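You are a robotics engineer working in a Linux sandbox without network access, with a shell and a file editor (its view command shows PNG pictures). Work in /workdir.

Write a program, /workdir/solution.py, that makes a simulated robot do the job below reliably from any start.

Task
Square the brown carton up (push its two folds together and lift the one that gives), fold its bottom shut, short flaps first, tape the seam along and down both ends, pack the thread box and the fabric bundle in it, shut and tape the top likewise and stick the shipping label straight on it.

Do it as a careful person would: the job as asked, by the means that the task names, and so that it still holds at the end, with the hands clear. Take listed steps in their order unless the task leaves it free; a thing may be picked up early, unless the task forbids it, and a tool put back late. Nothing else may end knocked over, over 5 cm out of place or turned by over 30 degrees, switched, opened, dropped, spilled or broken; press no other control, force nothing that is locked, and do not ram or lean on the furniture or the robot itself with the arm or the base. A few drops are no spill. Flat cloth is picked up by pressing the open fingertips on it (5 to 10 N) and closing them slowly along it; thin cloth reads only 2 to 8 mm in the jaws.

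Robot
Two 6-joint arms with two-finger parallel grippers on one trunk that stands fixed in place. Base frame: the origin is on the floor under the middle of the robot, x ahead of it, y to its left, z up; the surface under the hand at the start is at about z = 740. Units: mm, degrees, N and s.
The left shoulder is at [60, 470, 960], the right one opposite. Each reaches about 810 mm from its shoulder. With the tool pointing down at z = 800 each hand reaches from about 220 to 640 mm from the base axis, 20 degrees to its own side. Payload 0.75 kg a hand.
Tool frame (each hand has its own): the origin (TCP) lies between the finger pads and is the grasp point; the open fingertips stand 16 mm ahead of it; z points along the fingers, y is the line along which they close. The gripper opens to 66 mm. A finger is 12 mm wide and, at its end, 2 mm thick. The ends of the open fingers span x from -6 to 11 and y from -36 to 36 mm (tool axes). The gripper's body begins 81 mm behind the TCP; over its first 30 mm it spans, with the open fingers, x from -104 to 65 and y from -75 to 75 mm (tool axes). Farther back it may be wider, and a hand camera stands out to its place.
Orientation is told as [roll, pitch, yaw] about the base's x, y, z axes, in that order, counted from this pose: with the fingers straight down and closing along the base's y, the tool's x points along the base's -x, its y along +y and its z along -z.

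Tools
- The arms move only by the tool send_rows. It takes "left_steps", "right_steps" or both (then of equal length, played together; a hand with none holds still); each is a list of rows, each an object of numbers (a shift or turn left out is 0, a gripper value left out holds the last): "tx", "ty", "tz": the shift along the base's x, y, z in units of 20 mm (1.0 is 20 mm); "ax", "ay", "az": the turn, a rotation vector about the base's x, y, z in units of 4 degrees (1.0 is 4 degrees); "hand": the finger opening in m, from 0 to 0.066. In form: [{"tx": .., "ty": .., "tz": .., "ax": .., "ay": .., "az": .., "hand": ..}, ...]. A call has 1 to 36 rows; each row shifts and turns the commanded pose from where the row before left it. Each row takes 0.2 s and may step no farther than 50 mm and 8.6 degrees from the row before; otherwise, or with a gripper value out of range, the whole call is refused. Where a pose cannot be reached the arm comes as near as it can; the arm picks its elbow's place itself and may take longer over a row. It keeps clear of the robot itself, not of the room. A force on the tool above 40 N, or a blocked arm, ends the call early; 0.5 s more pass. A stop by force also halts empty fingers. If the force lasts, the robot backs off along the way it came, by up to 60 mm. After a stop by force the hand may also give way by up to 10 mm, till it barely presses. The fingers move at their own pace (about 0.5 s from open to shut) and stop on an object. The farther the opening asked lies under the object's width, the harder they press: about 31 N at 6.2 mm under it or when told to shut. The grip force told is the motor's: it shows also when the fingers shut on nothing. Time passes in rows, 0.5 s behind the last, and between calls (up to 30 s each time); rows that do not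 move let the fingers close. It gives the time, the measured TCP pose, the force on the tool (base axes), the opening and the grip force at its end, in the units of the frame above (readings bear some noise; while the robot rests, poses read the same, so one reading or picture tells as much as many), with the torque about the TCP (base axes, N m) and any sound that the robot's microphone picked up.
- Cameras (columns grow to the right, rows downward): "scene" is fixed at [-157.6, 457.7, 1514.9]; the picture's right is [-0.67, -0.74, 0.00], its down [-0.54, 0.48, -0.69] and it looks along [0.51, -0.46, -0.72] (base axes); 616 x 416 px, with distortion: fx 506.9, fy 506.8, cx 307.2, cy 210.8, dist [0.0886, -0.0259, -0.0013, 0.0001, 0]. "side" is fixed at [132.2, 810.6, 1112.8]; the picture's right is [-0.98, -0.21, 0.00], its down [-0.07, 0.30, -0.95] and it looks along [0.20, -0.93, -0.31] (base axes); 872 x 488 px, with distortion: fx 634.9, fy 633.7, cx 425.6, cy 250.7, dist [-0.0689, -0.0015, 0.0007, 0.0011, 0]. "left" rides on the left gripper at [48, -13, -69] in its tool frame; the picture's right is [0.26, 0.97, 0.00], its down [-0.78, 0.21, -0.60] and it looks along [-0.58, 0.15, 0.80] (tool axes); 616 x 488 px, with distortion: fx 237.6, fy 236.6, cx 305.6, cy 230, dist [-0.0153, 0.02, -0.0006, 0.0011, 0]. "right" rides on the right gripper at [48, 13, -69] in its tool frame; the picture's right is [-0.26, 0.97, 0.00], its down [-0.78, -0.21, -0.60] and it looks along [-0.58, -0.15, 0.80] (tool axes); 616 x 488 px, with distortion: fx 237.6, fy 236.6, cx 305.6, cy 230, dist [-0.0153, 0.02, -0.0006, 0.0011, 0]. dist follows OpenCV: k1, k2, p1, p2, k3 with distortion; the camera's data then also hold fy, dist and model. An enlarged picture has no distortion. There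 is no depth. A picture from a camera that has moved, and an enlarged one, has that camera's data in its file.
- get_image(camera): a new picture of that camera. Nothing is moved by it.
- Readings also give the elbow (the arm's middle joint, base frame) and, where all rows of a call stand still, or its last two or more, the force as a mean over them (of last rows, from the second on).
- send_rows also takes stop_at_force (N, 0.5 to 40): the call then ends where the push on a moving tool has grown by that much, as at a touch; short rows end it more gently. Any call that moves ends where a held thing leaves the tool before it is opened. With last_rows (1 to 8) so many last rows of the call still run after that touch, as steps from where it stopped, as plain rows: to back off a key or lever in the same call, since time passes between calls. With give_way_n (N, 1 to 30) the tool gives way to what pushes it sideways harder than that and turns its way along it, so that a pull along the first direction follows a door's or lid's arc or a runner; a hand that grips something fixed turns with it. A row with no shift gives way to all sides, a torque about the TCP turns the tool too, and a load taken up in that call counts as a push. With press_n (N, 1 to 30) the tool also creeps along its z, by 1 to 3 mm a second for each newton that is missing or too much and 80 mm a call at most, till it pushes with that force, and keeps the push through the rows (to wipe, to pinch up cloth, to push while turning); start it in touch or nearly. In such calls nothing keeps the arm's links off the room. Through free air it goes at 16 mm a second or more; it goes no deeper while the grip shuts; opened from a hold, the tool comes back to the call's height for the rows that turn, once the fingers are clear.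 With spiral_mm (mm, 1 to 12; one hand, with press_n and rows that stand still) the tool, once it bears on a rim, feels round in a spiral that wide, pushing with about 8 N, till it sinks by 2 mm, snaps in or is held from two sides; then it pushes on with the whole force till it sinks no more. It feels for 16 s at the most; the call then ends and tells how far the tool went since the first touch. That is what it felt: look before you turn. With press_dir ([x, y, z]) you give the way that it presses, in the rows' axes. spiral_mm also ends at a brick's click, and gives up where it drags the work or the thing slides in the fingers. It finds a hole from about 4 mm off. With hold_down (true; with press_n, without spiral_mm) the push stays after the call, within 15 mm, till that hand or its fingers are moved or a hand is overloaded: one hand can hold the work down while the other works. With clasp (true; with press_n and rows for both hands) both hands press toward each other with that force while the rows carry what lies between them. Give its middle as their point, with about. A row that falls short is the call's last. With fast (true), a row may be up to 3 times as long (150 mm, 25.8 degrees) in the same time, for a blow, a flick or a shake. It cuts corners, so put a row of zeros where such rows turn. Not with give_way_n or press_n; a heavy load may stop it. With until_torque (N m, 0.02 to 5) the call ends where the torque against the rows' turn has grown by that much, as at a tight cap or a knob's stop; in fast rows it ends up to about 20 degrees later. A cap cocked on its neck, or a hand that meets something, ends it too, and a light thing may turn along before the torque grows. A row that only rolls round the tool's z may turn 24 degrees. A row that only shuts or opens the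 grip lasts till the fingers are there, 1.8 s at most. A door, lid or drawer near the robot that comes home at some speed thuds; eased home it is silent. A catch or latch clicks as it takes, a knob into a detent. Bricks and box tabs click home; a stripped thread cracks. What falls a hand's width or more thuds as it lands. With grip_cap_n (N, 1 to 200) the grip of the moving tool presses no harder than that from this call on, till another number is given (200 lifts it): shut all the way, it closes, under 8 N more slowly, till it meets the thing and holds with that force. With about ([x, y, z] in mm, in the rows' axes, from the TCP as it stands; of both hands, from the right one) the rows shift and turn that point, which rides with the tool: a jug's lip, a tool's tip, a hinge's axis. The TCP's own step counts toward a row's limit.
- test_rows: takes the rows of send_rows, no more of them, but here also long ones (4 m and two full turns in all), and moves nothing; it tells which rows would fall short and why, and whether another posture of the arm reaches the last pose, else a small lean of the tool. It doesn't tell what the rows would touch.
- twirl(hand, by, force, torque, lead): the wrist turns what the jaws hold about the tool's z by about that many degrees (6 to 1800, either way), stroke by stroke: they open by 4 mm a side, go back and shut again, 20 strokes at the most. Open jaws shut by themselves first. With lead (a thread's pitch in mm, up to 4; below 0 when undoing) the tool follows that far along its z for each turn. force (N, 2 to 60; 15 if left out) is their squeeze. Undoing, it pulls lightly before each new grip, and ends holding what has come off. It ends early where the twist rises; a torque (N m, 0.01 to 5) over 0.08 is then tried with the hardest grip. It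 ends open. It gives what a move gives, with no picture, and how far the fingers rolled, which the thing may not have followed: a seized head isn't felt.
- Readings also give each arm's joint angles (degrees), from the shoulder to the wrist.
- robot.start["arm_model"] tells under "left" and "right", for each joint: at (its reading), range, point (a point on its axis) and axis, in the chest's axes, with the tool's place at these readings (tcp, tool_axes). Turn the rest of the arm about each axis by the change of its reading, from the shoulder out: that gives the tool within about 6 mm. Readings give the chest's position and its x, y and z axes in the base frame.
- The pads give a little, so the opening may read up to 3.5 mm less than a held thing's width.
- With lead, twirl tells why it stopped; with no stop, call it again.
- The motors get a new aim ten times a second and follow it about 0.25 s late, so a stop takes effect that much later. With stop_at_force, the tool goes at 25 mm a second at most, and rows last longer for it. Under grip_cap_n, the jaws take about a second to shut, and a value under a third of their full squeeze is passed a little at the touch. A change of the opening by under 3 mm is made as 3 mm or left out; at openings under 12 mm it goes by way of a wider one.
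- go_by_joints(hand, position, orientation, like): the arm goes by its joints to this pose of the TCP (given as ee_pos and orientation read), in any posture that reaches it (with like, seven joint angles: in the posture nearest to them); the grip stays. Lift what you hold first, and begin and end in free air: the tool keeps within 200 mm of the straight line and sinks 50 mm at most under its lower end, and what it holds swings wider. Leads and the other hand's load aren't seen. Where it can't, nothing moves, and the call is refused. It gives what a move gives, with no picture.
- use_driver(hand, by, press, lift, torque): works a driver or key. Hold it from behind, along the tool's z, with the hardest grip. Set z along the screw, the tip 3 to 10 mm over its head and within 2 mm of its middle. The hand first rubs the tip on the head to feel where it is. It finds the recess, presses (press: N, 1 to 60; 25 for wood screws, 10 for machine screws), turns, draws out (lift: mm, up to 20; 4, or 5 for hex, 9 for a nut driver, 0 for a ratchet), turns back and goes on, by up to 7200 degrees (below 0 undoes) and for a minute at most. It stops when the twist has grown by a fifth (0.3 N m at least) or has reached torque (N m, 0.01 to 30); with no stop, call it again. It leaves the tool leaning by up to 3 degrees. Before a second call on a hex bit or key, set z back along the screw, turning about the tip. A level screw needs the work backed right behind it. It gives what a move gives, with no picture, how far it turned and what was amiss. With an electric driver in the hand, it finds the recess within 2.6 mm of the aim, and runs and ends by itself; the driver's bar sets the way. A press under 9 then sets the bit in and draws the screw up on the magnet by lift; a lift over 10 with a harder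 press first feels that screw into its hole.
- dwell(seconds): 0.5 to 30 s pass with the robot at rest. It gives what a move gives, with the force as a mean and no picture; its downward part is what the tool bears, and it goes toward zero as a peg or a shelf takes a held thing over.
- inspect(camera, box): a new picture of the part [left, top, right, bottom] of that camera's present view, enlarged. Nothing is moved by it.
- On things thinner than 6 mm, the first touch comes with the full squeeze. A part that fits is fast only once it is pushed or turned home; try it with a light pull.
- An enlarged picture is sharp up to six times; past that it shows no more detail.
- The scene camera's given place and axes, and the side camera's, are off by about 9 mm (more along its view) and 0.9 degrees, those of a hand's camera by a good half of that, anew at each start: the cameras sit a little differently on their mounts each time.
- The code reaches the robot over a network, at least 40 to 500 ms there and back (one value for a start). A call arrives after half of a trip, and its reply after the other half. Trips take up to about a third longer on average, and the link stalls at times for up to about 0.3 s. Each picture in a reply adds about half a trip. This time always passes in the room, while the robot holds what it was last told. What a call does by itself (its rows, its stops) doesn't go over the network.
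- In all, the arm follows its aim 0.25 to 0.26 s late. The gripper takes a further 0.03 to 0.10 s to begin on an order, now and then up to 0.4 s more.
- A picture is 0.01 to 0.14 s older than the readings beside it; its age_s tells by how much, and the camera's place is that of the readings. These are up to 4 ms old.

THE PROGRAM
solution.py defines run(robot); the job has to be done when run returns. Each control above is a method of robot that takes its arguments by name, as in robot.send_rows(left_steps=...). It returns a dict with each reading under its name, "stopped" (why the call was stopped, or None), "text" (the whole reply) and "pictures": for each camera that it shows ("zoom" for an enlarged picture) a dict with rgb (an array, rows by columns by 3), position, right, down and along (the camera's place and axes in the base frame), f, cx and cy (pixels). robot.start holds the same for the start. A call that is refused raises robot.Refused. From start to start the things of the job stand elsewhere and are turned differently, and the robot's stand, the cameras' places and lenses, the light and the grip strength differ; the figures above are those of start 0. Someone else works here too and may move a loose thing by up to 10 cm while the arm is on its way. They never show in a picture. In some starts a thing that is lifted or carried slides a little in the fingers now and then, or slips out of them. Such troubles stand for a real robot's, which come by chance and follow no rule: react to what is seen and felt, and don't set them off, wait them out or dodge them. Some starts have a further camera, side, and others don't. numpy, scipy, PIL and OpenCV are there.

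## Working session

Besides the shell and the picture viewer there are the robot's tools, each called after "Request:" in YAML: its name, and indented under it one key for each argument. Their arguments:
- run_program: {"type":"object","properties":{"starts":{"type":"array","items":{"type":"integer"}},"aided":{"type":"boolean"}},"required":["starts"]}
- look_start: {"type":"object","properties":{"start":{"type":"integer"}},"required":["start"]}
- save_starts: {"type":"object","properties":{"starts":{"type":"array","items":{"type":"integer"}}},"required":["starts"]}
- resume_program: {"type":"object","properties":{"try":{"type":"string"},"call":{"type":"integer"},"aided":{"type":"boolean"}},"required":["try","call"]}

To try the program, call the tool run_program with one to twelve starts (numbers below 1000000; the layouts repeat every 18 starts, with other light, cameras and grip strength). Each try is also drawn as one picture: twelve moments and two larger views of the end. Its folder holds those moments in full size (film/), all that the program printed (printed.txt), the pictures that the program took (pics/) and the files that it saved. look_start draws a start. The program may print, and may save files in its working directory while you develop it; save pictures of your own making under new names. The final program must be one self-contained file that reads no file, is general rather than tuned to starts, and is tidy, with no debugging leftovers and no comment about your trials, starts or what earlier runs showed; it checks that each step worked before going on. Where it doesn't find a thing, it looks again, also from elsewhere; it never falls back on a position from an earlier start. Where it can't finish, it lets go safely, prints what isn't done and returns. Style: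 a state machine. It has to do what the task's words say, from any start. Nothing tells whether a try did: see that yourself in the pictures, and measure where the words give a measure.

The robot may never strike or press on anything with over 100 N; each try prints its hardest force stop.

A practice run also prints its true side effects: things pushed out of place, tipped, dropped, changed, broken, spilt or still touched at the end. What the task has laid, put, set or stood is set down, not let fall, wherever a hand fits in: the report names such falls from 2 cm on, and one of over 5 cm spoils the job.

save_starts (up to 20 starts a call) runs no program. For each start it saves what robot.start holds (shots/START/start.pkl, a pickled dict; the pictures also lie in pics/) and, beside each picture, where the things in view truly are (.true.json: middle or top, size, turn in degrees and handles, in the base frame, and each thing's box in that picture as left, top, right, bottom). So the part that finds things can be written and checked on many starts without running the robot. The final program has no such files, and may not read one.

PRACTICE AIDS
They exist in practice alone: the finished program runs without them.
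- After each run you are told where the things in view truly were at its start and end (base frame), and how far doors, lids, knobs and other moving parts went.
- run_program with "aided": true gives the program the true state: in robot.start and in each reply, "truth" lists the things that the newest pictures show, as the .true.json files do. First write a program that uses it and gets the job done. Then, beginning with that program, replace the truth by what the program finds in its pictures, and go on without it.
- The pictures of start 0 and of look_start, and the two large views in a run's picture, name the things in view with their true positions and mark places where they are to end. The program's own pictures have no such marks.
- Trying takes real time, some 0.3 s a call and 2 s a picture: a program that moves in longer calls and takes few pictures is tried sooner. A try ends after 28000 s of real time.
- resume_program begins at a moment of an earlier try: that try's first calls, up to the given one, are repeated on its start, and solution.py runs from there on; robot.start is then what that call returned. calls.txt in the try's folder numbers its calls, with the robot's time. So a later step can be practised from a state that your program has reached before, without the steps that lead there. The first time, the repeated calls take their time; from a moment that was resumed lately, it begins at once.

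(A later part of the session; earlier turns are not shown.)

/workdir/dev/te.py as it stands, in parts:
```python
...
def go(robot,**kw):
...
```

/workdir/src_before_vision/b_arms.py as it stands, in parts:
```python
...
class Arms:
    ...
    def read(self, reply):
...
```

```bash
cd /workdir; cat > solution.py <<'E'
exec(open('/workdir/dev/ex.py').read())
def run(robot):
    go(robot,limit=4,seconds=900,snaps=('label over','label laid','drawn','wiped','opened','out','pressed'),shots=('wiped','cut','stood'))
E
cat src/d_view.py; cat dev/xl.py | head -80
```

```text
# ---------------------------------------------------------------- fitting faces to pictures

BLUR = 0.7  # pixels by which a thing's colour ends short of its outline


def ramp(values, low, high):
    return np.clip((values - low) / (high - low), 0, 1)


def sample(image, points):
    """The image's values at an array of rows by columns of points."""
    points = points.astype(np.float32)
    return cv2.remap(image, points[..., 0], points[..., 1], cv2.INTER_LINEAR, borderMode=cv2.BORDER_REPLICATE)


def mount_of(hand):
    """Where a hand's camera is meant to sit, in the tool's frame."""
    side = SIDE[hand]
    return Pose((47.8, -13.4 * side, -68.5), axes((-0.577, 0.155 * side, 0.802), x=vec(0.259 * side, 0.966, 0)))


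class Calibration:
    """What the pictures have told of each arm's errors, in degrees: six of its joints and three of its camera."""

    def __init__(self):
        blocks = []
        for hand in HANDS:
            q = inverse(hand, Pose((380, 150 * SIDE[hand], 850), DOWN))
            shifts = np.array([forward(hand, q + e[:6]).p - forward(hand, q).p for e in np.eye(9)]) / 5
            blocks.append(np.linalg.inv(np.diag(vec(1.3, 0.9, 0.8, 2.8, 1.5, 2.6, 0.4, 0.4, 0.4) ** -2) + shifts @ shifts.T))
        self.errors, self.prior = np.zeros(18), block_diag(*blocks)
        self.root = np.linalg.cholesky(self.prior)  # of the errors' covariance
        self.seats = {hand: [] for hand in HANDS}   # the camera's places as the fingertips have shown them

    def of(self, hand, change=0.0):
        return (self.errors + change).reshape(2, 9)[HANDS.index(hand)]

    def mount(self, hand, change=0.0):
        seat = np.median(self.seats[hand], axis=0) if self.seats[hand] else mount_of(hand).p
        return Pose(seat, mount_of(hand).R).turned(self.of(hand, change)[6:], vec(0, 0, TIP))

    def camera(self, hand, read, q):
        """The camera's pose for these readings, and how it sways with what is not known yet."""
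        here, *others = [read @ skew(hand, q, self.of(hand, change)[:6]) @ self.mount(hand, change)
                         for change in np.vstack([np.zeros(18), 0.01 * self.root.T])]
        return here, 100 * np.array([np.r_[off.p, turn_of(off.R)] for off in (here.inv() @ other for other in others)]).T

    def learn(self, change, covariance):
        self.errors = self.errors + self.root @ change
        self.root = np.linalg.cholesky(self.root @ covariance @ self.root.T + 0.003 * self.prior)


class View:
    """A hand camera's picture without its distortion, told apart by colours."""

    def __init__(self, picture, hand, opening, joints, calibration):
        self.f, self.centre = picture["f"], vec(picture["cx"], picture["cy"])
        lens = np.array([[self.f, 0, self.centre[0]], [0, self.f, self.centre[1]], [0, 0, 1]])
        given = lens * [[1, 1, 1], [1, picture.get("fy", self.f) / self.f, 1], [1, 1, 1]]
        rgb = cv2.undistort(np.array(picture["rgb"]), given, np.array(picture.get("dist", np.zeros(5)), float), None, lens)
        self.size = vec(rgb.shape[1], rgb.shape[0])
        read = Pose(picture["position"], axes(picture["along"], x=vec(*picture["right"]))) @ mount_of(hand).inv()
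        self.camera, self.sway = calibration.camera(hand, read, joints)
        self.mount, self.play = calibration.mount(hand), np.repeat((2.0, 0.45), 3)
        red, green, blue = np.moveaxis(np.log(cv2.GaussianBlur(rgb.astype(np.float32), (0, 0), 0.7) + 8), 2, 0)
        light, warmth, redness = (red + green + blue) / 3, red - blue, red - green
        grey = (np.abs(warmth) < 0.3) & (np.abs(redness) < 0.2) & (light > 4.4)
        if grey.mean() > 0.03:
            warmth, redness = warmth - np.median(warmth[grey]), redness - np.median(redness[grey])
        self.shades = np.dstack([light, warmth, redness])
        self.colours = {"brown": ramp(warmth, 0.28, 0.55) * ramp(redness, 0.85, 0.65), "red": ramp(redness, 0.55, 0.85),
                        "teal": ramp(redness, -0.2, -0.45), "white": ramp(light, 4.4, 5.3) * ramp(np.abs(warmth), 0.6, 0.4),
                        "black": ramp(light, 4.55, 4.15) * ramp(np.abs(warmth), 0.6, 0.35)}
        fingers = cv2.dilate(self.paint(self.mount.inv()(finger_faces(opening, 62))), np.ones((9, 9), np.uint8)) > 0
        robot = (fingers | (self.colours["black"] > 0.6)).astype(np.float32)
        self.hidden = {**dict.fromkeys(self.colours, robot), "white": fingers.astype(np.float32), "black": 0 * robot}
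        self.rgb = rgb

    def from_hand(self, mount, play):
        """The same picture for things that ride with the hand, given in the tool's frame."""
        view = copy(self)
        view.camera, view.sway, view.play = mount, 0 * self.sway, np.repeat(play, 3)
        return view

    def project(self, points):
        """Where points of the camera's frame lie in the picture."""
        return self.centre + self.f * points[..., :2] / np.maximum(points[..., 2:], 4)

    def paint(self, faces):
        mask = np.zeros(self.size[::-1].astype(int), np.uint8)
        for face in self.project(faces):
            cv2.fillConvexPoly(mask, np.round(face * 16).astype(np.int32), 1, shift=4)
        return mask

    def depth(self, faces, points):
        """How far off the nearest of the faces is behind each of these points of the picture."""
        rays = np.column_stack([(points - self.centre) / self.f, np.ones(len(points))])
        normals = np.cross(faces[:, 1] - faces[:, 0], faces[:, 2] - faces[:, 1])
        offsets = np.sum(normals * faces[:, 0], axis=1)
        sides = np.cross(faces, np.roll(faces, -1, axis=1)) * np.sign(offsets)[:, None, None]
        slopes = normals @ rays.T
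        inside = (sides @ rays.T >= 0).all(axis=1) & (slopes != 0)
        return np.where(inside, offsets[:, None] / np.where(inside, slopes, 1), np.inf).min(axis=0)

    def edges(self, faces):
        """Points on the visible edges: their shares of the corners, places, normals, and whether they are outline."""
        corners = faces.reshape(-1, 3)
        index = np.arange(len(corners)).reshape(faces.shape[:2])
        a, b = index.ravel(), np.roll(index, -1, axis=1).ravel()
        length = np.linalg.norm(self.project(corners[a]) - self.project(corners[b]), axis=1)
        counts = np.ceil(np.minimum(length / 7, 60)).astype(int)
        a, b = np.repeat(a, counts), np.repeat(b, counts)
        share = np.concatenate([(np.arange(n) + 0.5) / max(n, 1) for n in counts])[:, None]
        spots = corners[a] + share * (corners[b] - corners[a])
        points = self.project(spots)
        normals = (self.project(spots + 1e-3 * (corners[b] - corners[a])) - points) @ [[0, -1], [1, 0]]
        normals /= np.linalg.norm(normals, axis=1, keepdims=True) + 1e-12
        here, before, behind = self.depth(faces, np.vstack([points, points + 2.5 * normals, points - 2.5 * normals])).reshape(3, -1)
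        before, behind = np.isfinite(before), np.isfinite(behind)
        keep = (spots[:, 2] > 25) & (here > spots[:, 2] - 3) & (before | behind) & (np.abs(points - self.size / 2) < self.size / 2 - 9).all(axis=1)
        normals[before] *= -1
        return (a[keep], b[keep], share[keep]), points[keep], normals[keep], (before != behind)[keep]

    def outline(self, faces):
        """Points on the faces' outline, in the camera's frame, and their normals in the picture."""
        (a, b, share), _, normals, outline = self.edges(faces)
        corners = faces.reshape(-1, 3)
        return (corners[a] + share * (corners[b] - corners[a]))[outline], normals[outline]

    def steps(self, colour, points, normals, outline, reach):
        """How much like an edge the picture is at each pixel along the normals; nan where that can't be seen."""
        spots = points[:, None] + (np.arange(-reach - 2, reach + 3) - BLUR * outline[:, None])[..., None] * normals[:, None]
        like, shades, hidden = (sample(image, spots) for image in (self.colours[colour], self.shades, self.hidden[colour]))

        def drop(v):
            return (v[:, :-4] + 1.5 * v[:, 1:-3] - 1.5 * v[:, 3:-1] - v[:, 4:]) / 2.5

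        contrast = np.minimum(np.linalg.norm(drop(shades), axis=2), 0.7)
        steps = np.where(outline[:, None], np.minimum(drop(like) + 0.5 * contrast, 3 * drop(like)),
                         1.5 * (colour != "black") * contrast * np.maximum(like[:, :-4], like[:, 4:]))
        return np.where(hidden[:, :-4] + hidden[:, 2:-2] + hidden[:, 4:] > 0.3, np.nan, steps)

    def match(self, faces, colour):
        """How well faces in the camera's frame explain the picture: the evidence, and the outline's points found and sought."""
        _, points, normals, outline = self.edges(faces)
        if not len(points):
            return 0.0, 0, 0
        steps = self.steps(colour, points, normals, outline, 1).max(axis=1)
        seen = np.isfinite(steps)
        area = ((2 * self.colours[colour] - 1) * (1 - self.hidden[colour]))[self.paint(faces) > 0].sum()
        return area / 80 + np.sum(np.minimum(steps[seen], 0.7) - 0.14), np.sum(steps[seen & outline] > 0.25), np.sum(seen & outline)


class Fit:
    """A shape with its edges moved onto those in the views, and the cameras as they fit best.

    An edge is looked for within each of the reaches in turn. The more trust, the less the given values change.
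    """

    def __init__(self, shape, values, views, reaches=(22, 16, 12, 8, 5, 4, 3), after=None, trust=1.0):
        self.shape, self.views, self.spreads = shape, views, shape.spreads / trust
        count, plays = len(values), block_diag(*(np.diag(view.play) for view in views))
        sways = [np.hstack([view.sway, play]) for view, play in zip(views, np.split(plays, len(views)))]
        self.change = np.r_[np.zeros(count), after.change[count:] if after else np.zeros(sways[0].shape[1])]
        self.covariance = np.eye(len(self.change))
        for reach in (*reaches, None):
            self.values = values + self.change[:count] * self.spreads
            offs = [sway @ self.change[count:] for sway in sways]
            self.cameras = [view.camera @ Pose(off[:3], turn(off[3:])) for view, off in zip(views, offs)]
            if reach:
                self.improve(sways, reach)
        evidence, self.found, self.sought = self.judge(self.values)
        self.merit = evidence * self.found

    def improve(self, sways, reach):
        count = len(self.values)
        trials = np.array([self.shape.faces(self.values + step * self.spreads) for step in 1e-3 * np.eye(count + 1, count, -1)])
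        slopes, misses, weights = [np.zeros((0, len(self.change)))], [[]], [[]]
        for view, camera, sway in zip(self.views, self.cameras, sways):
            local = camera.inv()(trials)
            local = np.vstack([local, [Pose(e[:3], turn(e[3:])).inv()(local[0]) for e in 1e-3 * np.eye(6)]])
            (a, b, share), points, normals, outline = view.edges(local[0])
            if not len(points):
                continue
            steps = np.nan_to_num(view.steps(self.shape.colour, points, normals, outline, reach + 1))
            inner = steps[:, 1:-1]
            peaks = np.where((inner >= steps[:, :-2]) & (inner >= steps[:, 2:]), inner, 0)
            best = np.argmax(np.minimum(peaks, 0.6) * (1 - 0.6 * np.abs(np.arange(-reach, reach + 1)) / reach), axis=1)
            rows = np.arange(len(best))
            before, peak, behind = (steps[rows, best + i] for i in range(3))
            corners = local.reshape(len(local), -1, 3)
            spots = view.project(corners[1:, a] + share * (corners[1:, b] - corners[1:, a]))
            moved = 1e3 * np.sum((spots - points) * normals, axis=2).T
            slopes.append(np.hstack([moved[:, :count], moved[:, count:] @ sway]))
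            misses.append(best - reach + np.clip(0.5 * (before - behind) / np.minimum(before - 2 * peak + behind, -1e-3), -0.5, 0.5))
            weights.append(ramp(peaks[rows, best], 0.1, 0.4) * np.where(outline, 0.12, 0.05 if reach < 10 else 0.01))
        slopes, misses, weights, step = np.vstack(slopes), np.concatenate(misses), np.concatenate(weights), 0 * self.change
        for scale in (reach, reach / 2, reach / 3, reach / 4):
            weighted = slopes.T * weights / (1 + ((misses - slopes @ step) / scale) ** 2)
            self.covariance = np.linalg.inv(weighted @ slopes + np.eye(len(step)))
            step = self.covariance @ (weighted @ misses - self.change)
        self.change = self.change + step

    def judge(self, values):
        """The evidence for these values in all views, and which share is found of how many points of the outline."""
        faces = self.shape.faces(values)
        evidence, found, sought = np.sum([view.match(camera.inv()(faces), self.shape.colour)
                                          for view, camera in zip(self.views, self.cameras)], axis=0)
        return evidence, found / (sought + 5), sought

    def in_sight(self):
        """Which share of the corners is in the picture and clear of the fingers, in the best view."""
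        corners = self.shape.faces(self.values)[:, :4].reshape(1, -1, 3)
        return max(1 - sample(np.pad(view.hidden["white"], 1, constant_values=1), 1 + view.project(camera.inv()(corners))).mean()
                   for view, camera in zip(self.views, self.cameras))

    def refined(self):
        """Tries each of the shape's hinges at all its angles, and fits again."""
        values = self.values
        for index, angles in self.shape.ranges.items():
            trials = [values] + [np.r_[values[:index], angle, values[index + 1:]] for angle in angles]
            values = max(trials, key=lambda trial: self.judge(trial)[0])
        return max(self, Fit(self.shape, values, self.views, (12, 8, 5, 4, 3), self), key=lambda fit: fit.merit)


def candidates(faces, views, colour, low, high, yaws, count):
    """The likeliest x, y and yaw, within a part of the table, of faces that are given at x, y and yaw 0."""
    middles = faces.mean(axis=1, keepdims=True)
    inner = (middles + 0.75 * (faces[:, ::faces.shape[1] // 4] - middles)).reshape(-1, 3)
    places = np.array([(x, y, 0) for x in np.arange(low[0], high[0], 10) for y in np.arange(low[1], high[1], 10)])
    scores = np.zeros((len(yaws), len(places)))
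    for view in views:
        hidden = view.hidden[colour]
        like = np.pad(view.colours[colour] * (1 - hidden) + 0.35 * hidden, 1, constant_values=0.35)
        shifts = (places - places.mean(axis=0)) @ view.camera.R
        for score, yaw in zip(scores, yaws):
            seen_from = view.camera.inv() @ Pose(places.mean(axis=0), rz(yaw))
            spots, normals = view.outline(seen_from(faces))
            some = slice(None, None, 1 + len(spots) // 40)
            spots, outward = spots[some], np.pad(normals[some], ((0, 0), (0, 1)))
            for sign, points in ((0.4, seen_from(inner)), (0.6, spots - 7 * outward), (-1, spots + 9 * outward)):
                if len(points):
                    score += sign * sample(like, 1 + view.project(shifts[:, None] + points)).mean(axis=1)
    found = []
    for _ in range(count):
        k, i = np.unravel_index(scores.argmax(), scores.shape)
        found.append(vec(*places[i, :2], yaws[k]))
        scores[np.ix_(np.abs(wrap(yaws - yaws[k])) < 25, np.linalg.norm(places - places[i], axis=1) < 40)] = -9
    return found


def vantage(target, azimuth, elevation, distance):
    """The tool pose from which a hand's camera sees the target just over the fingertips."""
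    back = rz(azimuth) @ (cos(elevation), 0, sin(elevation))
    R = axes(-back, x=rz(azimuth) @ (sin(elevation), 0, -cos(elevation))) @ ry(17)
    return Pose(target + distance * back - R @ (48, 0, -69), R)
"""exploration helpers (dev only)"""
import numpy as np, cv2, json
from scipy.spatial.transform import Rotation as Rot
np.set_printoptions(precision=1,suppress=True,linewidth=160)
R0=np.diag([-1.,1,-1])
def rpy2R(o): return Rot.from_euler('xyz',o,degrees=True).as_matrix()@R0
def R2rpy(R): return Rot.from_matrix(R@R0).as_euler('xyz',degrees=True)
def rv(v): return Rot.from_rotvec(np.radians(np.array(v,float))).as_matrix()
def unit(v): v=np.array(v,float); return v/np.linalg.norm(v)
def frame(z,y=None,x=None):
    z=unit(z)
    if y is not None:
        y=np.array(y,float); y=unit(y-z*(y@z)); x=np.cross(y,z)
    else:
        x=np.array(x,float); x=unit(x-z*(x@z)); y=np.cross(z,x)
    return np.c_[x,y,z]
class X:
    def __init__(s,robot,cmd=None):
        s.r=robot; s.last=robot.start
        s.cmd={h:[np.array(s.last[h+'_ee_pos'],float),rpy2R(s.last[h+'_orientation'])] for h in('left','right')}
        if cmd: s.cmd=cmd
    def pose(s,h): return np.array(s.last[h+'_ee_pos'],float),rpy2R(s.last[h+'_orientation'])
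    def show(s,tag=''):
        o=s.last
        for h in('left','right'):
            print(tag,h[0],'t',o.get('t'),'p',o[h+'_ee_pos'],'cmd',s.cmd[h][0],'o',o[h+'_orientation'],R2rpy(s.cmd[h][1]),'F',o[h+'_ft_force'],'g',o[h+'_grip_width'],o[h+'_grasp_force'],o['stopped'] or '')
    def rows(s,h,p,R,n,hand=None):
        p0,Ra=s.cmd[h]
        p=p0 if p is None else np.array(p,float); R=Ra if R is None else R
        d=(p-p0)/n/20; w=np.degrees(Rot.from_matrix(R@Ra.T).as_rotvec())/n/4
        row=dict(tx=d[0],ty=d[1],tz=d[2],ax=w[0],ay=w[1],az=w[2])
        row={k:float(v) for k,v in row.items()}
        if hand is not None: row['hand']=hand/1000
        s.cmd[h]=[p,R]
        return [dict(row) for _ in range(n)]
    def need(s,h,p,R,step,turn):
        p0,Ra=s.cmd[h]
        a=0 if p is None else np.linalg.norm(np.array(p)-p0)/step
        b=0 if R is None else np.degrees(Rot.from_matrix(R@Ra.T).magnitude())/turn
        return max(1,int(np.ceil(max(a,b))))
    def move(s,left=None,right=None,step=30,turn=6,n=None,quiet=False,**kw):
        t={h:(tuple(v)+(None,None))[:3] for h,v in(('left',left),('right',right)) if v is not None}
        n=n or max(s.need(h,v[0],v[1],step,turn) for h,v in t.items())
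        rows={h:s.rows(h,v[0],v[1],n,v[2]) for h,v in t.items()}
        for i in range(0,n,36):
            s.last=s.r.send_rows(**{h+'_steps':v[i:i+36] for h,v in rows.items()},**kw)
            if s.last['stopped']: break
        if not quiet: s.show()
        return s.last
    def truth(s,cam='scene',names=None):
        o=s.r.get_image(camera=cam)
        for t in o.get('truth',[]):
            if names is None or any(n in t['name'] for n in names):
                print('   T',t['name'].replace('brown carton','C'),{k:v for k,v in t.items() if k in('centre','top','yaw','tilt','now','pivot')})
        return o
def project(pic,P):
    d=np.atleast_2d(np.array(P,float))-pic['position']
    u=d@pic['right']/(d@pic['along']); v=d@pic['down']/(d@pic['along'])
    if 'dist' in pic:
        k1,k2,p1,p2,k3=pic['dist']; r2=u*u+v*v; g=1+k1*r2+k2*r2*r2+k3*r2**3
        u,v=u*g+2*p1*u*v+p2*(r2+2*u*u), v*g+p1*(r2+2*v*v)+2*p2*u*v
    return np.c_[pic['f']*u+pic['cx'],pic.get('fy',pic['f'])*v+pic['cy']]
def zoom(robot,cam,P,size):
    pic=robot.start['pictures'].get(cam) if cam in('scene','side') else None
    pic=pic or robot.get_image(camera=cam)['pictures'][cam]
    c=project(pic,P)[0]; s=size*pic['f']/((np.array(P)-pic['position'])@pic['along'])
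    H,W=pic['rgb'].shape[:2]; sx=s*W/H
    return robot.inspect(camera=cam,box=[int(max(0,c[0]-sx/2)),int(max(0,c[1]-s/2)),int(min(W,c[0]+sx/2)),int(min(H,c[1]+s/2))])
import sys
def log():
    sys.stdout=open('log.txt','w',buffering=1)
def tip2tcp(tip,R): return np.array(tip,float)-16*R[:,2]
def brief(o,tag=''):
    s=tag
    for t in o.get('truth',[]):
        n=t['name']
        if n=='brown carton': s+=f" C{t['centre']} yaw{t['yaw']} tilt{t['tilt']}"
        elif n.startswith('brown carton') and 'now' in t: s+=' '+''.join(w[0] for w in n.split()[2:])+('K' if 'back' in n else '')+f"={t['now']:.0f}"
    print(s)
import pickle
```

Request:
run_program:
  starts: [0,1,2,4,8,10]
  aided: true

```text
start 0: the program ran to its end; ended at 142 s after 101 calls; force stops 0; side effects: none; picture: runs/080_start0/film.png
truly, at the start (base frame, mm): brown carton middle [345.0, 10.0, 742.0], turned -90.0 degrees; thread box middle [261.0, 295.0, 762.0], turned -78.0 degrees; brown carton inside top [300.0, 10.0, 818.0], turned -90.0 degrees; fabric bundle middle [465.0, -490.0, 759.0], turned 2.0 degrees; shipping label middle [485.0, 275.0, 815.0], turned -90.0 degrees; label feeder middle [511.0, 275.0, 777.0], turned -90.0 degrees; brown carton back wall middle [345.0, -140.0, 751.0], turned to 178.0 degrees (shut 90.0, open 0.0); brown carton back bottom flap middle [256.0, -140.0, 751.0], turned to 0.0 degrees (shut 90.0, open 0.0); brown carton back top flap middle [434.0, -140.0, 751.0], turned to 0.0 degrees (shut 90.0, open 0.0); brown carton left top flap middle [430.0, 40.0, 748.0], turned to 0.0 degrees (shut 90.0, open 0.0); brown carton front bottom flap middle [256.0, 10.0, 742.0], turned to 0.0 degrees (shut 90.0, open 0.0); brown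 carton left wall middle [345.0, 40.0, 748.0], turned to 2.0 degrees (shut 90.0, open 0.0); brown carton front top flap middle [434.0, 10.0, 742.0], turned to 0.0 degrees (shut 90.0, open 0.0); brown carton left bottom flap middle [260.0, 40.0, 748.0], turned to 0.0 degrees (shut 90.0, open 0.0); red tape gun middle [374.0, -366.0, 769.0], turned 10.0 degrees; leaflet middle [704.0, -65.0, 873.0], turned -90.0 degrees
truly, at the end (base frame, mm): brown carton middle [385.0, -68.0, 742.0], turned -89.0 degrees; thread box middle [261.0, 295.0, 762.0], turned -78.0 degrees; brown carton inside top [340.0, -69.0, 818.0], turned -89.0 degrees; fabric bundle middle [465.0, -490.0, 759.0], turned 2.0 degrees; shipping label middle [485.0, 275.0, 815.0], turned -90.0 degrees; brown carton back bottom flap middle [296.0, -76.0, 895.0], turned to 0.0 degrees (shut 90.0, open 0.0); brown carton back wall middle [385.0, -74.0, 895.0], turned to 92.5 degrees (shut 90.0, open 0.0); brown carton back top flap middle [474.0, -73.0, 895.0], turned to 0.0 degrees (shut 90.0, open 0.0); brown carton right bottom flap middle [302.0, -180.0, 818.0], turned to 0.0 degrees (shut 90.0, open 0.0); brown carton left bottom flap middle [298.0, 34.0, 819.0], turned to 0.0 degrees (shut 90.0, open 0.0); brown carton right wall middle [387.0, -178.0, 819.0], turned to 87.5 degrees (shut 90.0, open 0.0); brown carton left wall middle [383.0, 36.0, 819.0], turned to 87.5 degrees (shut 90.0, open 0.0); brown carton right top flap middle [472.0, -177.0, 818.0], turned to 0.0 degrees (shut 90.0, open 0.0); brown carton left top flap middle [468.0, 37.0, 819.0], turned to 0.0 degrees (shut 90.0, open 0.0); brown carton front bottom flap middle [296.0, -70.0, 742.0], turned to 0.1 degrees (shut 90.0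, open 0.0); brown carton front top flap middle [474.0, -67.0, 742.0], turned to 0.2 degrees (shut 90.0, open 0.0)
truly, parts that move: brown carton back wall turns from 90 (shut) to 0 (open) degrees: 178 at the start, 45 to 178 on the way, 92.5 at the end; brown carton back bottom flap turns from 90 (shut) to 0 (open) degrees: 0 at the start, 0 to 0 on the way, 0 at the end; brown carton back top flap turns from 90 (shut) to 0 (open) degrees: 0 at the start, 0 to 0 on the way, 0 at the end; brown carton left top flap turns from 90 (shut) to 0 (open) degrees: 0 at the start, 0 to 0 on the way, 0 at the end; brown carton front bottom flap turns from 90 (shut) to 0 (open) degrees: 0 at the start, 0 to 0.1 on the way, 0.1 at the end; brown carton left wall turns from 90 (shut) to 0 (open) degrees: 2 at the start, 2 to 135 on the way, 87.5 at the end; brown carton front top flap turns from 90 (shut) to 0 (open) degrees: 0 at the start, 0 to 0.2 on the way, 0.2 at the end; brown carton left bottom flap turns from 90 (shut) to 0 (open) degrees: 0 at the start, 0 to 0 on the way, 0 at the end

start 1: the program ran to its end; ended at 915 s after 383 calls; force stops 1, the hardest at 40 N; side effects: none; picture: runs/080_start1/film.png
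truly, at the start (base frame, mm): brown carton middle [485.0, -9.0, 742.0], turned -106.0 degrees; thread box middle [454.0, 324.0, 762.0], turned 162.0 degrees; brown carton inside top [442.0, 4.0, 818.0], turned -106.0 degrees; fabric bundle middle [552.0, -442.0, 759.0], turned -10.0 degrees; shipping label middle [647.0, 343.0, 815.0], turned -94.0 degrees; brown carton back bottom flap middle [357.0, -127.0, 751.0], turned to 0.0 degrees (shut 90.0, open 0.0); brown carton left bottom flap middle [412.0, 44.0, 748.0], turned to 0.0 degrees (shut 90.0, open 0.0); brown carton front bottom flap middle [400.0, 16.0, 742.0], turned to 0.0 degrees (shut 90.0, open 0.0); brown carton back wall middle [443.0, -153.0, 751.0], turned to 178.0 degrees (shut 90.0, open 0.0); brown carton left wall middle [494.0, 20.0, 748.0], turned to 2.0 degrees (shut 90.0, open 0.0); brown carton back top flap middle [528.0, -178.0, 751.0], turned to 0.0 degrees (shut 90.0, open 0.0); brown carton left top flap middle [575.0, -4.0, 748.0], turned to 0.0 degrees (shut 90.0, open 0.0)
truly, at the end (base frame, mm): brown carton middle [403.0, -107.0, 792.0], turned 164.0 degrees; thread box middle [410.0, -78.0, 769.0], turned 165.0 degrees; brown carton inside top [424.0, -33.0, 748.0], turned 164.0 degrees; fabric bundle middle [431.0, 6.0, 766.0], turned -16.0 degrees; shipping label middle [647.0, 343.0, 815.0], turned -94.0 degrees; brown carton back top flap middle [439.0, 3.0, 843.0], turned to 90.3 degrees (shut 90.0, open 0.0); brown carton back wall middle [449.0, 39.0, 792.0], turned to 88.4 degrees (shut 90.0, open 0.0); red tape gun middle [595.0, -312.0, 769.0], turned 0.0 degrees; brown carton left top flap middle [492.0, -52.0, 839.0], turned to 90.0 degrees (shut 90.0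, open 0.0); brown carton right top flap middle [360.0, -16.0, 839.0], turned to 90.0 degrees (shut 90.0, open 0.0); brown carton front top flap middle [413.0, -70.0, 843.0], turned to 90.3 degrees (shut 90.0, open 0.0); brown carton back bottom flap middle [439.0, 3.0, 742.0], turned to 90.0 degrees (shut 90.0, open 0.0); brown carton left wall middle [529.0, -63.0, 792.0], turned to 91.6 degrees (shut 90.0, open 0.0); brown carton right wall middle [323.0, -4.0, 792.0], turned to 91.6 degrees (shut 90.0, open 0.0); brown carton left bottom flap middle [492.0, -52.0, 745.0], turned to 89.7 degrees (shut 90.0, open 0.0); brown carton front bottom flap middle [413.0, -70.0, 742.0], turned to 90.0 degrees (shut 90.0, open 0.0)
truly, parts that move: brown carton back bottom flap turns from 90 (shut) to 0 (open) degrees: 0 at the start, -47.2 to 90.3 on the way, 90 at the end; brown carton left bottom flap turns from 90 (shut) to 0 (open) degrees: 0 at the start, -17.5 to 129.6 on the way, 89.7 at the end; brown carton front bottom flap turns from 90 (shut) to 0 (open) degrees: 0 at the start, -71.1 to 90.4 on the way, 90 at the end; brown carton back wall turns from 90 (shut) to 0 (open) degrees: 178 at the start, 45 to 178 on the way, 88.4 at the end; brown carton left wall turns from 90 (shut) to 0 (open) degrees: 2 at the start, 2 to 135 on the way, 91.6 at the end; brown carton back top flap turns from 90 (shut) to 0 (open) degrees: 0 at the start, -49 to 90.3 on the way, 90.3 at the end; brown carton left top flap turns from 90 (shut) to 0 (open) degrees: 0 at the start, 0 to 119.6 on the way, 90 at the end; brown carton front top flap turns from 90 (shut) to 0 (open) degrees: 0 at the start, -70.6 to 90.3 on the way, 90.3 at the end

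start 2: the program ran to its end; ended at 918 s after 443 calls; force stops 0; side effects: none; picture: runs/080_start2/film.png
truly, at the start (base frame, mm): brown carton middle [448.0, 53.0, 742.0], turned -91.0 degrees; thread box middle [337.0, 265.0, 762.0], turned -45.0 degrees; brown carton inside top [404.0, 53.0, 818.0], turned -91.0 degrees; fabric bundle middle [489.0, -447.0, 759.0], turned 2.0 degrees; shipping label middle [485.0, 263.0, 815.0], turned -56.0 degrees; brown carton back bottom flap middle [358.0, -96.0, 751.0], turned to 0.0 degrees (shut 90.0, open 0.0); brown carton right bottom flap middle [362.0, -126.0, 744.0], turned to -0.0 degrees (shut 90.0, open 0.0); brown carton front bottom flap middle [360.0, 54.0, 742.0], turned to 0.0 degrees (shut 90.0, open 0.0); label feeder middle [507.0, 278.0, 777.0], turned -56.0 degrees; brown carton back wall middle [447.0, -97.0, 751.0], turned to 178.0 degrees (shut 90.0, open 0.0); brown carton left bottom flap middle [364.0, 84.0, 748.0], turned to 0.0 degrees (shut 90.0, open 0.0); brown carton right wall middle [447.0, -127.0, 744.0], turned to 2.0 degrees (shut 90.0, open 0.0); brown carton left wall middle [449.0, 83.0, 748.0], turned to 2.0 degrees (shut 90.0, open 0.0); brown carton left top flap middle [534.0, 82.0, 748.0], turned to 0.0 degrees (shut 90.0, open 0.0); brown carton back top flap middle [536.0, -98.0, 751.0], turned to 0.0 degrees (shut 90.0, open 0.0); brown carton front top flap middle [537.0, 52.0, 742.0], turned to 0.0 degrees (shut 90.0, open 0.0)
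truly, at the end (base frame, mm): brown carton middle [375.0, -112.0, 792.0], turned 157.0 degrees; thread box middle [382.0, -84.0, 769.0], turned -23.0 degrees; brown carton inside top [405.0, -41.0, 748.0], turned 157.0 degrees; fabric bundle middle [419.0, -3.0, 766.0], turned -26.0 degrees; shipping label middle [485.0, 263.0, 815.0], turned -56.0 degrees; brown carton left top flap middle [474.0, -69.0, 853.0], turned to 68.4 degrees (shut 90.0, open 0.0); brown carton right top flap middle [341.0, -16.0, 854.0], turned to 66.5 degrees (shut 90.0, open 0.0); brown carton front top flap middle [367.0, -131.0, 875.0], turned to -32.3 degrees (shut 90.0, open 0.0); brown carton back top flap middle [447.0, 40.0, 878.0], turned to -22.0 degrees (shut 90.0, open 0.0); brown carton left wall middle [507.0, -84.0, 792.0], turned to 92.3 degrees (shut 90.0, open 0.0); brown carton right wall middle [310.0, 0.0, 792.0], turned to 92.3 degrees (shut 90.0, open 0.0); brown carton back wall middle [441.0, 27.0, 792.0], turned to 87.7 degrees (shut 90.0, open 0.0); brown carton left bottom flap middle [472.0, -68.0, 745.0], turned to 89.8 degrees (shut 90.0, open 0.0); brown carton right bottom flap middle [344.0, -17.0, 745.0], turned to 89.8 degrees (shut 90.0, open 0.0); brown carton front bottom flap middle [390.0, -77.0, 742.0], turned to 90.1 degrees (shut 90.0, open 0.0); brown carton back bottom flap middle [426.0, -8.0, 742.0], turned to 90.0 degrees (shut 90.0, open 0.0)
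truly, parts that move: brown carton back bottom flap turns from 90 (shut) to 0 (open) degrees: 0 at the start, -48.8 to 90.4 on the way, 90 at the end; brown carton right bottom flap turns from 90 (shut) to 0 (open) degrees: -0 at the start, -17.2 to 136 on the way, 89.8 at the end; brown carton front bottom flap turns from 90 (shut) to 0 (open) degrees: 0 at the start, -71.2 to 90.4 on the way, 90.1 at the end; brown carton back wall turns from 90 (shut) to 0 (open) degrees: 178 at the start, 45 to 178 on the way, 87.7 at the end; brown carton left bottom flap turns from 90 (shut) to 0 (open) degrees: 0 at the start, -18 to 134 on the way, 89.8 at the end; brown carton right wall turns from 90 (shut) to 0 (open) degrees: 2 at the start, 2 to 135 on the way, 92.3 at the end; brown carton left wall turns from 90 (shut) to 0 (open) degrees: 2 at the start, 2 to 135 on the way, 92.3 at the end; brown carton left top flap turns from 90 (shut) to 0 (open) degrees: 0 at the start, 0 to 119.1 on the way, 68.4 at the end

start 4: the program ran to its end; ended at 549 s after 297 calls; force stops 1, the hardest at 40 N; side effects: mo carton front bottom is still touched; picture: runs/080_start4/film.png
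truly, at the start (base frame, mm): brown carton middle [479.0, -21.0, 742.0], turned -91.0 degrees; thread box middle [401.0, 275.0, 762.0], turned -87.0 degrees; brown carton inside top [434.0, -19.0, 818.0], turned -91.0 degrees; fabric bundle middle [572.0, -504.0, 759.0], turned 0.0 degrees; shipping label middle [614.0, 278.0, 815.0], turned -100.0 degrees; brown carton back bottom flap middle [386.0, -168.0, 751.0], turned to 0.0 degrees (shut 90.0, open 0.0); brown carton right bottom flap middle [389.0, -198.0, 744.0], turned to -0.0 degrees (shut 90.0, open 0.0); brown carton left bottom flap middle [395.0, 12.0, 748.0], turned to 0.0 degrees (shut 90.0, open 0.0); brown carton front bottom flap middle [390.0, -18.0, 742.0], turned to 0.0 degrees (shut 90.0, open 0.0); brown carton back wall middle [475.0, -170.0, 751.0], turned to 178.0 degrees (shut 90.0, open 0.0); brown carton left wall middle [480.0, 10.0, 748.0], turned to 2.0 degrees (shut 90.0, open 0.0); red tape gun middle [452.0, -366.0, 769.0], turned 9.0 degrees; brown carton back top flap middle [564.0, -173.0, 751.0], turned to 0.0 degrees (shut 90.0, open 0.0); brown carton left top flap middle [564.0, 7.0, 748.0], turned to 0.0 degrees (shut 90.0, open 0.0); brown carton front top flap middle [568.0, -23.0, 742.0], turned to 0.0 degrees (shut 90.0, open 0.0); label feeder middle [639.0, 274.0, 777.0], turned -100.0 degrees
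truly, at the end (base frame, mm): brown carton middle [366.0, -124.0, 866.0], turned -10.0 degrees; thread box middle [384.0, 287.0, 762.0], turned -92.0 degrees; brown carton inside top [380.0, -48.0, 911.0], turned -10.0 degrees; fabric bundle middle [572.0, -504.0, 759.0], turned 0.0 degrees; shipping label middle [614.0, 278.0, 815.0], turned -100.0 degrees; brown carton left bottom flap middle [310.0, -34.0, 913.0], turned to 90.0 degrees (shut 90.0, open 0.0); brown carton front bottom flap middle [373.0, -86.0, 917.0], turned to 90.3 degrees (shut 90.0, open 0.0); brown carton right bottom flap middle [445.0, -61.0, 913.0], turned to 90.0 degrees (shut 90.0, open 0.0); brown carton left wall middle [272.0, -29.0, 866.0], turned to 92.0 degrees (shut 90.0, open 0.0); brown carton back bottom flap middle [382.0, -9.0, 916.0], turned to 90.3 degrees (shut 90.0, open 0.0); brown carton right wall middle [483.0, -66.0, 866.0], turned to 92.0 degrees (shut 90.0, open 0.0); brown carton back wall middle [388.0, 29.0, 866.0], turned to 88.0 degrees (shut 90.0, open 0.0); brown carton left top flap middle [273.0, -29.0, 781.0], turned to 0.8 degrees (shut 90.0, open 0.0); brown carton right top flap middle [482.0, -67.0, 781.0], turned to -0.0 degrees (shut 90.0, open 0.0); brown carton front top flap middle [366.0, -127.0, 778.0], turned to -5.3 degrees (shut 90.0, open 0.0); brown carton back top flap middle [387.0, 23.0, 777.0], turned to 8.2 degrees (shut 90.0, open 0.0)
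truly, parts that move: brown carton back bottom flap turns from 90 (shut) to 0 (open) degrees: 0 at the start, -48.3 to 90.4 on the way, 90.3 at the end; brown carton right bottom flap turns from 90 (shut) to 0 (open) degrees: -0 at the start, -18 to 133.8 on the way, 90 at the end; brown carton left bottom flap turns from 90 (shut) to 0 (open) degrees: 0 at the start, -16.6 to 132.6 on the way, 90 at the end; brown carton front bottom flap turns from 90 (shut) to 0 (open) degrees: 0 at the start, -70.9 to 90.4 on the way, 90.3 at the end; brown carton back wall turns from 90 (shut) to 0 (open) degrees: 178 at the start, 45 to 178 on the way, 88 at the end; brown carton left wall turns from 90 (shut) to 0 (open) degrees: 2 at the start, 2 to 135 on the way, 92 at the end; brown carton back top flap turns from 90 (shut) to 0 (open) degrees: 0 at the start, -1 to 15.2 on the way, 8.2 at the end; brown carton left top flap turns from 90 (shut) to 0 (open) degrees: 0 at the start, 0 to 0.8 on the way, 0.8 at the end

start 8: the program ran to its end; ended at 904 s after 485 calls; force stops 0; side effects: mo carton front top is still touched; picture: runs/080_start8/film.png
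truly, at the start (base frame, mm): brown carton middle [445.0, 10.0, 742.0], turned -90.0 degrees; thread box middle [351.0, 240.0, 762.0], turned 161.0 degrees; brown carton inside top [400.0, 10.0, 818.0], turned -90.0 degrees; fabric bundle middle [565.0, -490.0, 759.0], turned 2.0 degrees; shipping label middle [585.0, 275.0, 815.0], turned -90.0 degrees; brown carton back bottom flap middle [356.0, -140.0, 751.0], turned to 0.0 degrees (shut 90.0, open 0.0); brown carton right bottom flap middle [360.0, -170.0, 744.0], turned to -0.0 degrees (shut 90.0, open 0.0); brown carton back wall middle [445.0, -140.0, 751.0], turned to 178.0 degrees (shut 90.0, open 0.0); brown carton right wall middle [445.0, -170.0, 744.0], turned to 2.0 degrees (shut 90.0, open 0.0); brown carton back top flap middle [534.0, -140.0, 751.0], turned to 0.0 degrees (shut 90.0, open 0.0); brown carton right top flap middle [530.0, -170.0, 744.0], turned to -0.0 degrees (shut 90.0, open 0.0); brown carton left bottom flap middle [360.0, 40.0, 748.0], turned to 0.0 degrees (shut 90.0, open 0.0); red tape gun middle [474.0, -366.0, 769.0], turned 10.0 degrees; brown carton front bottom flap middle [356.0, 10.0, 742.0], turned to 0.0 degrees (shut 90.0, open 0.0); brown carton left wall middle [445.0, 40.0, 748.0], turned to 2.0 degrees (shut 90.0, open 0.0); brown carton front top flap middle [534.0, 10.0, 742.0], turned to 0.0 degrees (shut 90.0, open 0.0)
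truly, at the end (base frame, mm): brown carton middle [396.0, -114.0, 792.0], turned 161.0 degrees; thread box middle [403.0, -85.0, 769.0], turned 161.0 degrees; brown carton inside top [421.0, -41.0, 748.0], turned 161.0 degrees; fabric bundle middle [430.0, -1.0, 766.0], turned -19.0 degrees; shipping label middle [585.0, 275.0, 815.0], turned -90.0 degrees; brown carton right top flap middle [357.0, -21.0, 839.0], turned to 90.0 degrees (shut 90.0, open 0.0); brown carton front top flap middle [408.0, -78.0, 843.0], turned to 90.3 degrees (shut 90.0, open 0.0); brown carton left top flap middle [488.0, -63.0, 839.0], turned to 90.0 degrees (shut 90.0, open 0.0); brown carton right wall middle [322.0, -8.0, 792.0], turned to 91.7 degrees (shut 90.0, open 0.0); brown carton back top flap middle [437.0, -6.0, 843.0], turned to 90.3 degrees (shut 90.0, open 0.0); brown carton left wall middle [524.0, -76.0, 792.0], turned to 91.7 degrees (shut 90.0, open 0.0); brown carton right bottom flap middle [357.0, -21.0, 745.0], turned to 89.7 degrees (shut 90.0, open 0.0); brown carton left bottom flap middle [488.0, -63.0, 745.0], turned to 89.7 degrees (shut 90.0, open 0.0); brown carton front bottom flap middle [408.0, -78.0, 742.0], turned to 90.0 degrees (shut 90.0, open 0.0); brown carton back wall middle [449.0, 30.0, 792.0], turned to 88.3 degrees (shut 90.0, open 0.0); brown carton back bottom flap middle [437.0, -6.0, 742.0], turned to 90.0 degrees (shut 90.0, open 0.0)
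truly, parts that move: brown carton back bottom flap turns from 90 (shut) to 0 (open) degrees: 0 at the start, -48 to 90.3 on the way, 90 at the end; brown carton right bottom flap turns from 90 (shut) to 0 (open) degrees: -0 at the start, -16.3 to 135.7 on the way, 89.7 at the end; brown carton back wall turns from 90 (shut) to 0 (open) degrees: 178 at the start, 45.7 to 178 on the way, 88.3 at the end; brown carton right wall turns from 90 (shut) to 0 (open) degrees: 2 at the start, 2 to 134.3 on the way, 91.7 at the end; brown carton back top flap turns from 90 (shut) to 0 (open) degrees: 0 at the start, -49.8 to 90.3 on the way, 90.3 at the end; brown carton right top flap turns from 90 (shut) to 0 (open) degrees: -0 at the start, -0 to 120.7 on the way, 90 at the end; brown carton left bottom flap turns from 90 (shut) to 0 (open) degrees: 0 at the start, -19.9 to 131.6 on the way, 89.7 at the end; brown carton front bottom flap turns from 90 (shut) to 0 (open) degrees: 0 at the start, -71.7 to 90.4 on the way, 90 at the end

start 10: the program ran to its end; ended at 528 s after 321 calls; force stops 18, the hardest at 50 N; side effects: none; picture: runs/080_start10/film.png
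truly, at the start (base frame, mm): brown carton middle [445.0, 10.0, 742.0], turned -90.0 degrees; thread box middle [379.0, 229.0, 762.0], turned 172.0 degrees; brown carton inside top [400.0, 10.0, 818.0], turned -90.0 degrees; fabric bundle middle [565.0, -490.0, 759.0], turned 2.0 degrees; shipping label middle [585.0, 275.0, 815.0], turned -90.0 degrees; brown carton back bottom flap middle [356.0, -140.0, 751.0], turned to 0.0 degrees (shut 90.0, open 0.0); brown carton left bottom flap middle [360.0, 40.0, 748.0], turned to 0.0 degrees (shut 90.0, open 0.0); brown carton back wall middle [445.0, -140.0, 751.0], turned to 178.0 degrees (shut 90.0, open 0.0); brown carton front bottom flap middle [356.0, 10.0, 742.0], turned to 0.0 degrees (shut 90.0, open 0.0); brown carton left wall middle [445.0, 40.0, 748.0], turned to 2.0 degrees (shut 90.0, open 0.0); brown carton back top flap middle [534.0, -140.0, 751.0], turned to 0.0 degrees (shut 90.0, open 0.0); red tape gun middle [474.0, -366.0, 769.0], turned 10.0 degrees; brown carton left top flap middle [530.0, 40.0, 748.0], turned to 0.0 degrees (shut 90.0, open 0.0); brown carton front top flap middle [534.0, 10.0, 742.0], turned to 0.0 degrees (shut 90.0, open 0.0); label feeder middle [611.0, 275.0, 777.0], turned -90.0 degrees
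truly, at the end (base frame, mm): brown carton middle [275.0, -75.0, 866.0], turned -21.0 degrees; thread box middle [379.0, 229.0, 762.0], turned 172.0 degrees; brown carton inside top [302.0, -3.0, 911.0], turned -21.0 degrees; fabric bundle middle [565.0, -490.0, 759.0], turned 2.0 degrees; shipping label middle [585.0, 275.0, 815.0], turned -90.0 degrees; red tape gun middle [253.0, -31.0, 948.0], turned -42.0 degrees; brown carton back bottom flap middle [310.0, 35.0, 917.0], turned to 90.3 degrees (shut 90.0, open 0.0); brown carton front bottom flap middle [288.0, -39.0, 917.0], turned to 90.3 degrees (shut 90.0, open 0.0); brown carton left bottom flap middle [235.0, 24.0, 913.0], turned to 90.0 degrees (shut 90.0, open 0.0); brown carton right bottom flap middle [363.0, -28.0, 913.0], turned to 90.0 degrees (shut 90.0, open 0.0); brown carton back wall middle [323.0, 71.0, 866.0], turned to 87.7 degrees (shut 90.0, open 0.0); brown carton left wall middle [199.0, 36.0, 866.0], turned to 92.3 degrees (shut 90.0, open 0.0); brown carton right wall middle [399.0, -40.0, 867.0], turned to 92.3 degrees (shut 90.0, open 0.0); brown carton back top flap middle [323.0, 70.0, 778.0], turned to 1.3 degrees (shut 90.0, open 0.0); brown carton front top flap middle [274.0, -75.0, 778.0], turned to -1.0 degrees (shut 90.0, open 0.0); brown carton left top flap middle [199.0, 36.0, 781.0], turned to 0.0 degrees (shut 90.0, open 0.0)
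truly, parts that move: brown carton back bottom flap turns from 90 (shut) to 0 (open) degrees: 0 at the start, -49.5 to 90.3 on the way, 90.3 at the end; brown carton left bottom flap turns from 90 (shut) to 0 (open) degrees: 0 at the start, -16.9 to 125.8 on the way, 90 at the end; brown carton back wall turns from 90 (shut) to 0 (open) degrees: 178 at the start, 45 to 178 on the way, 87.7 at the end; brown carton front bottom flap turns from 90 (shut) to 0 (open) degrees: 0 at the start, -71.5 to 90.3 on the way, 90.3 at the end; brown carton left wall turns from 90 (shut) to 0 (open) degrees: 2 at the start, 2 to 135 on the way, 92.3 at the end; brown carton back top flap turns from 90 (shut) to 0 (open) degrees: 0 at the start, -0.5 to 2.8 on the way, 1.3 at the end; brown carton left top flap turns from 90 (shut) to 0 (open) degrees: 0 at the start, 0 to 0 on the way, 0 at the end; brown carton front top flap turns from 90 (shut) to 0 (open) degrees: 0 at the start, -2.3 to 4 on the way, -1 at the end
```

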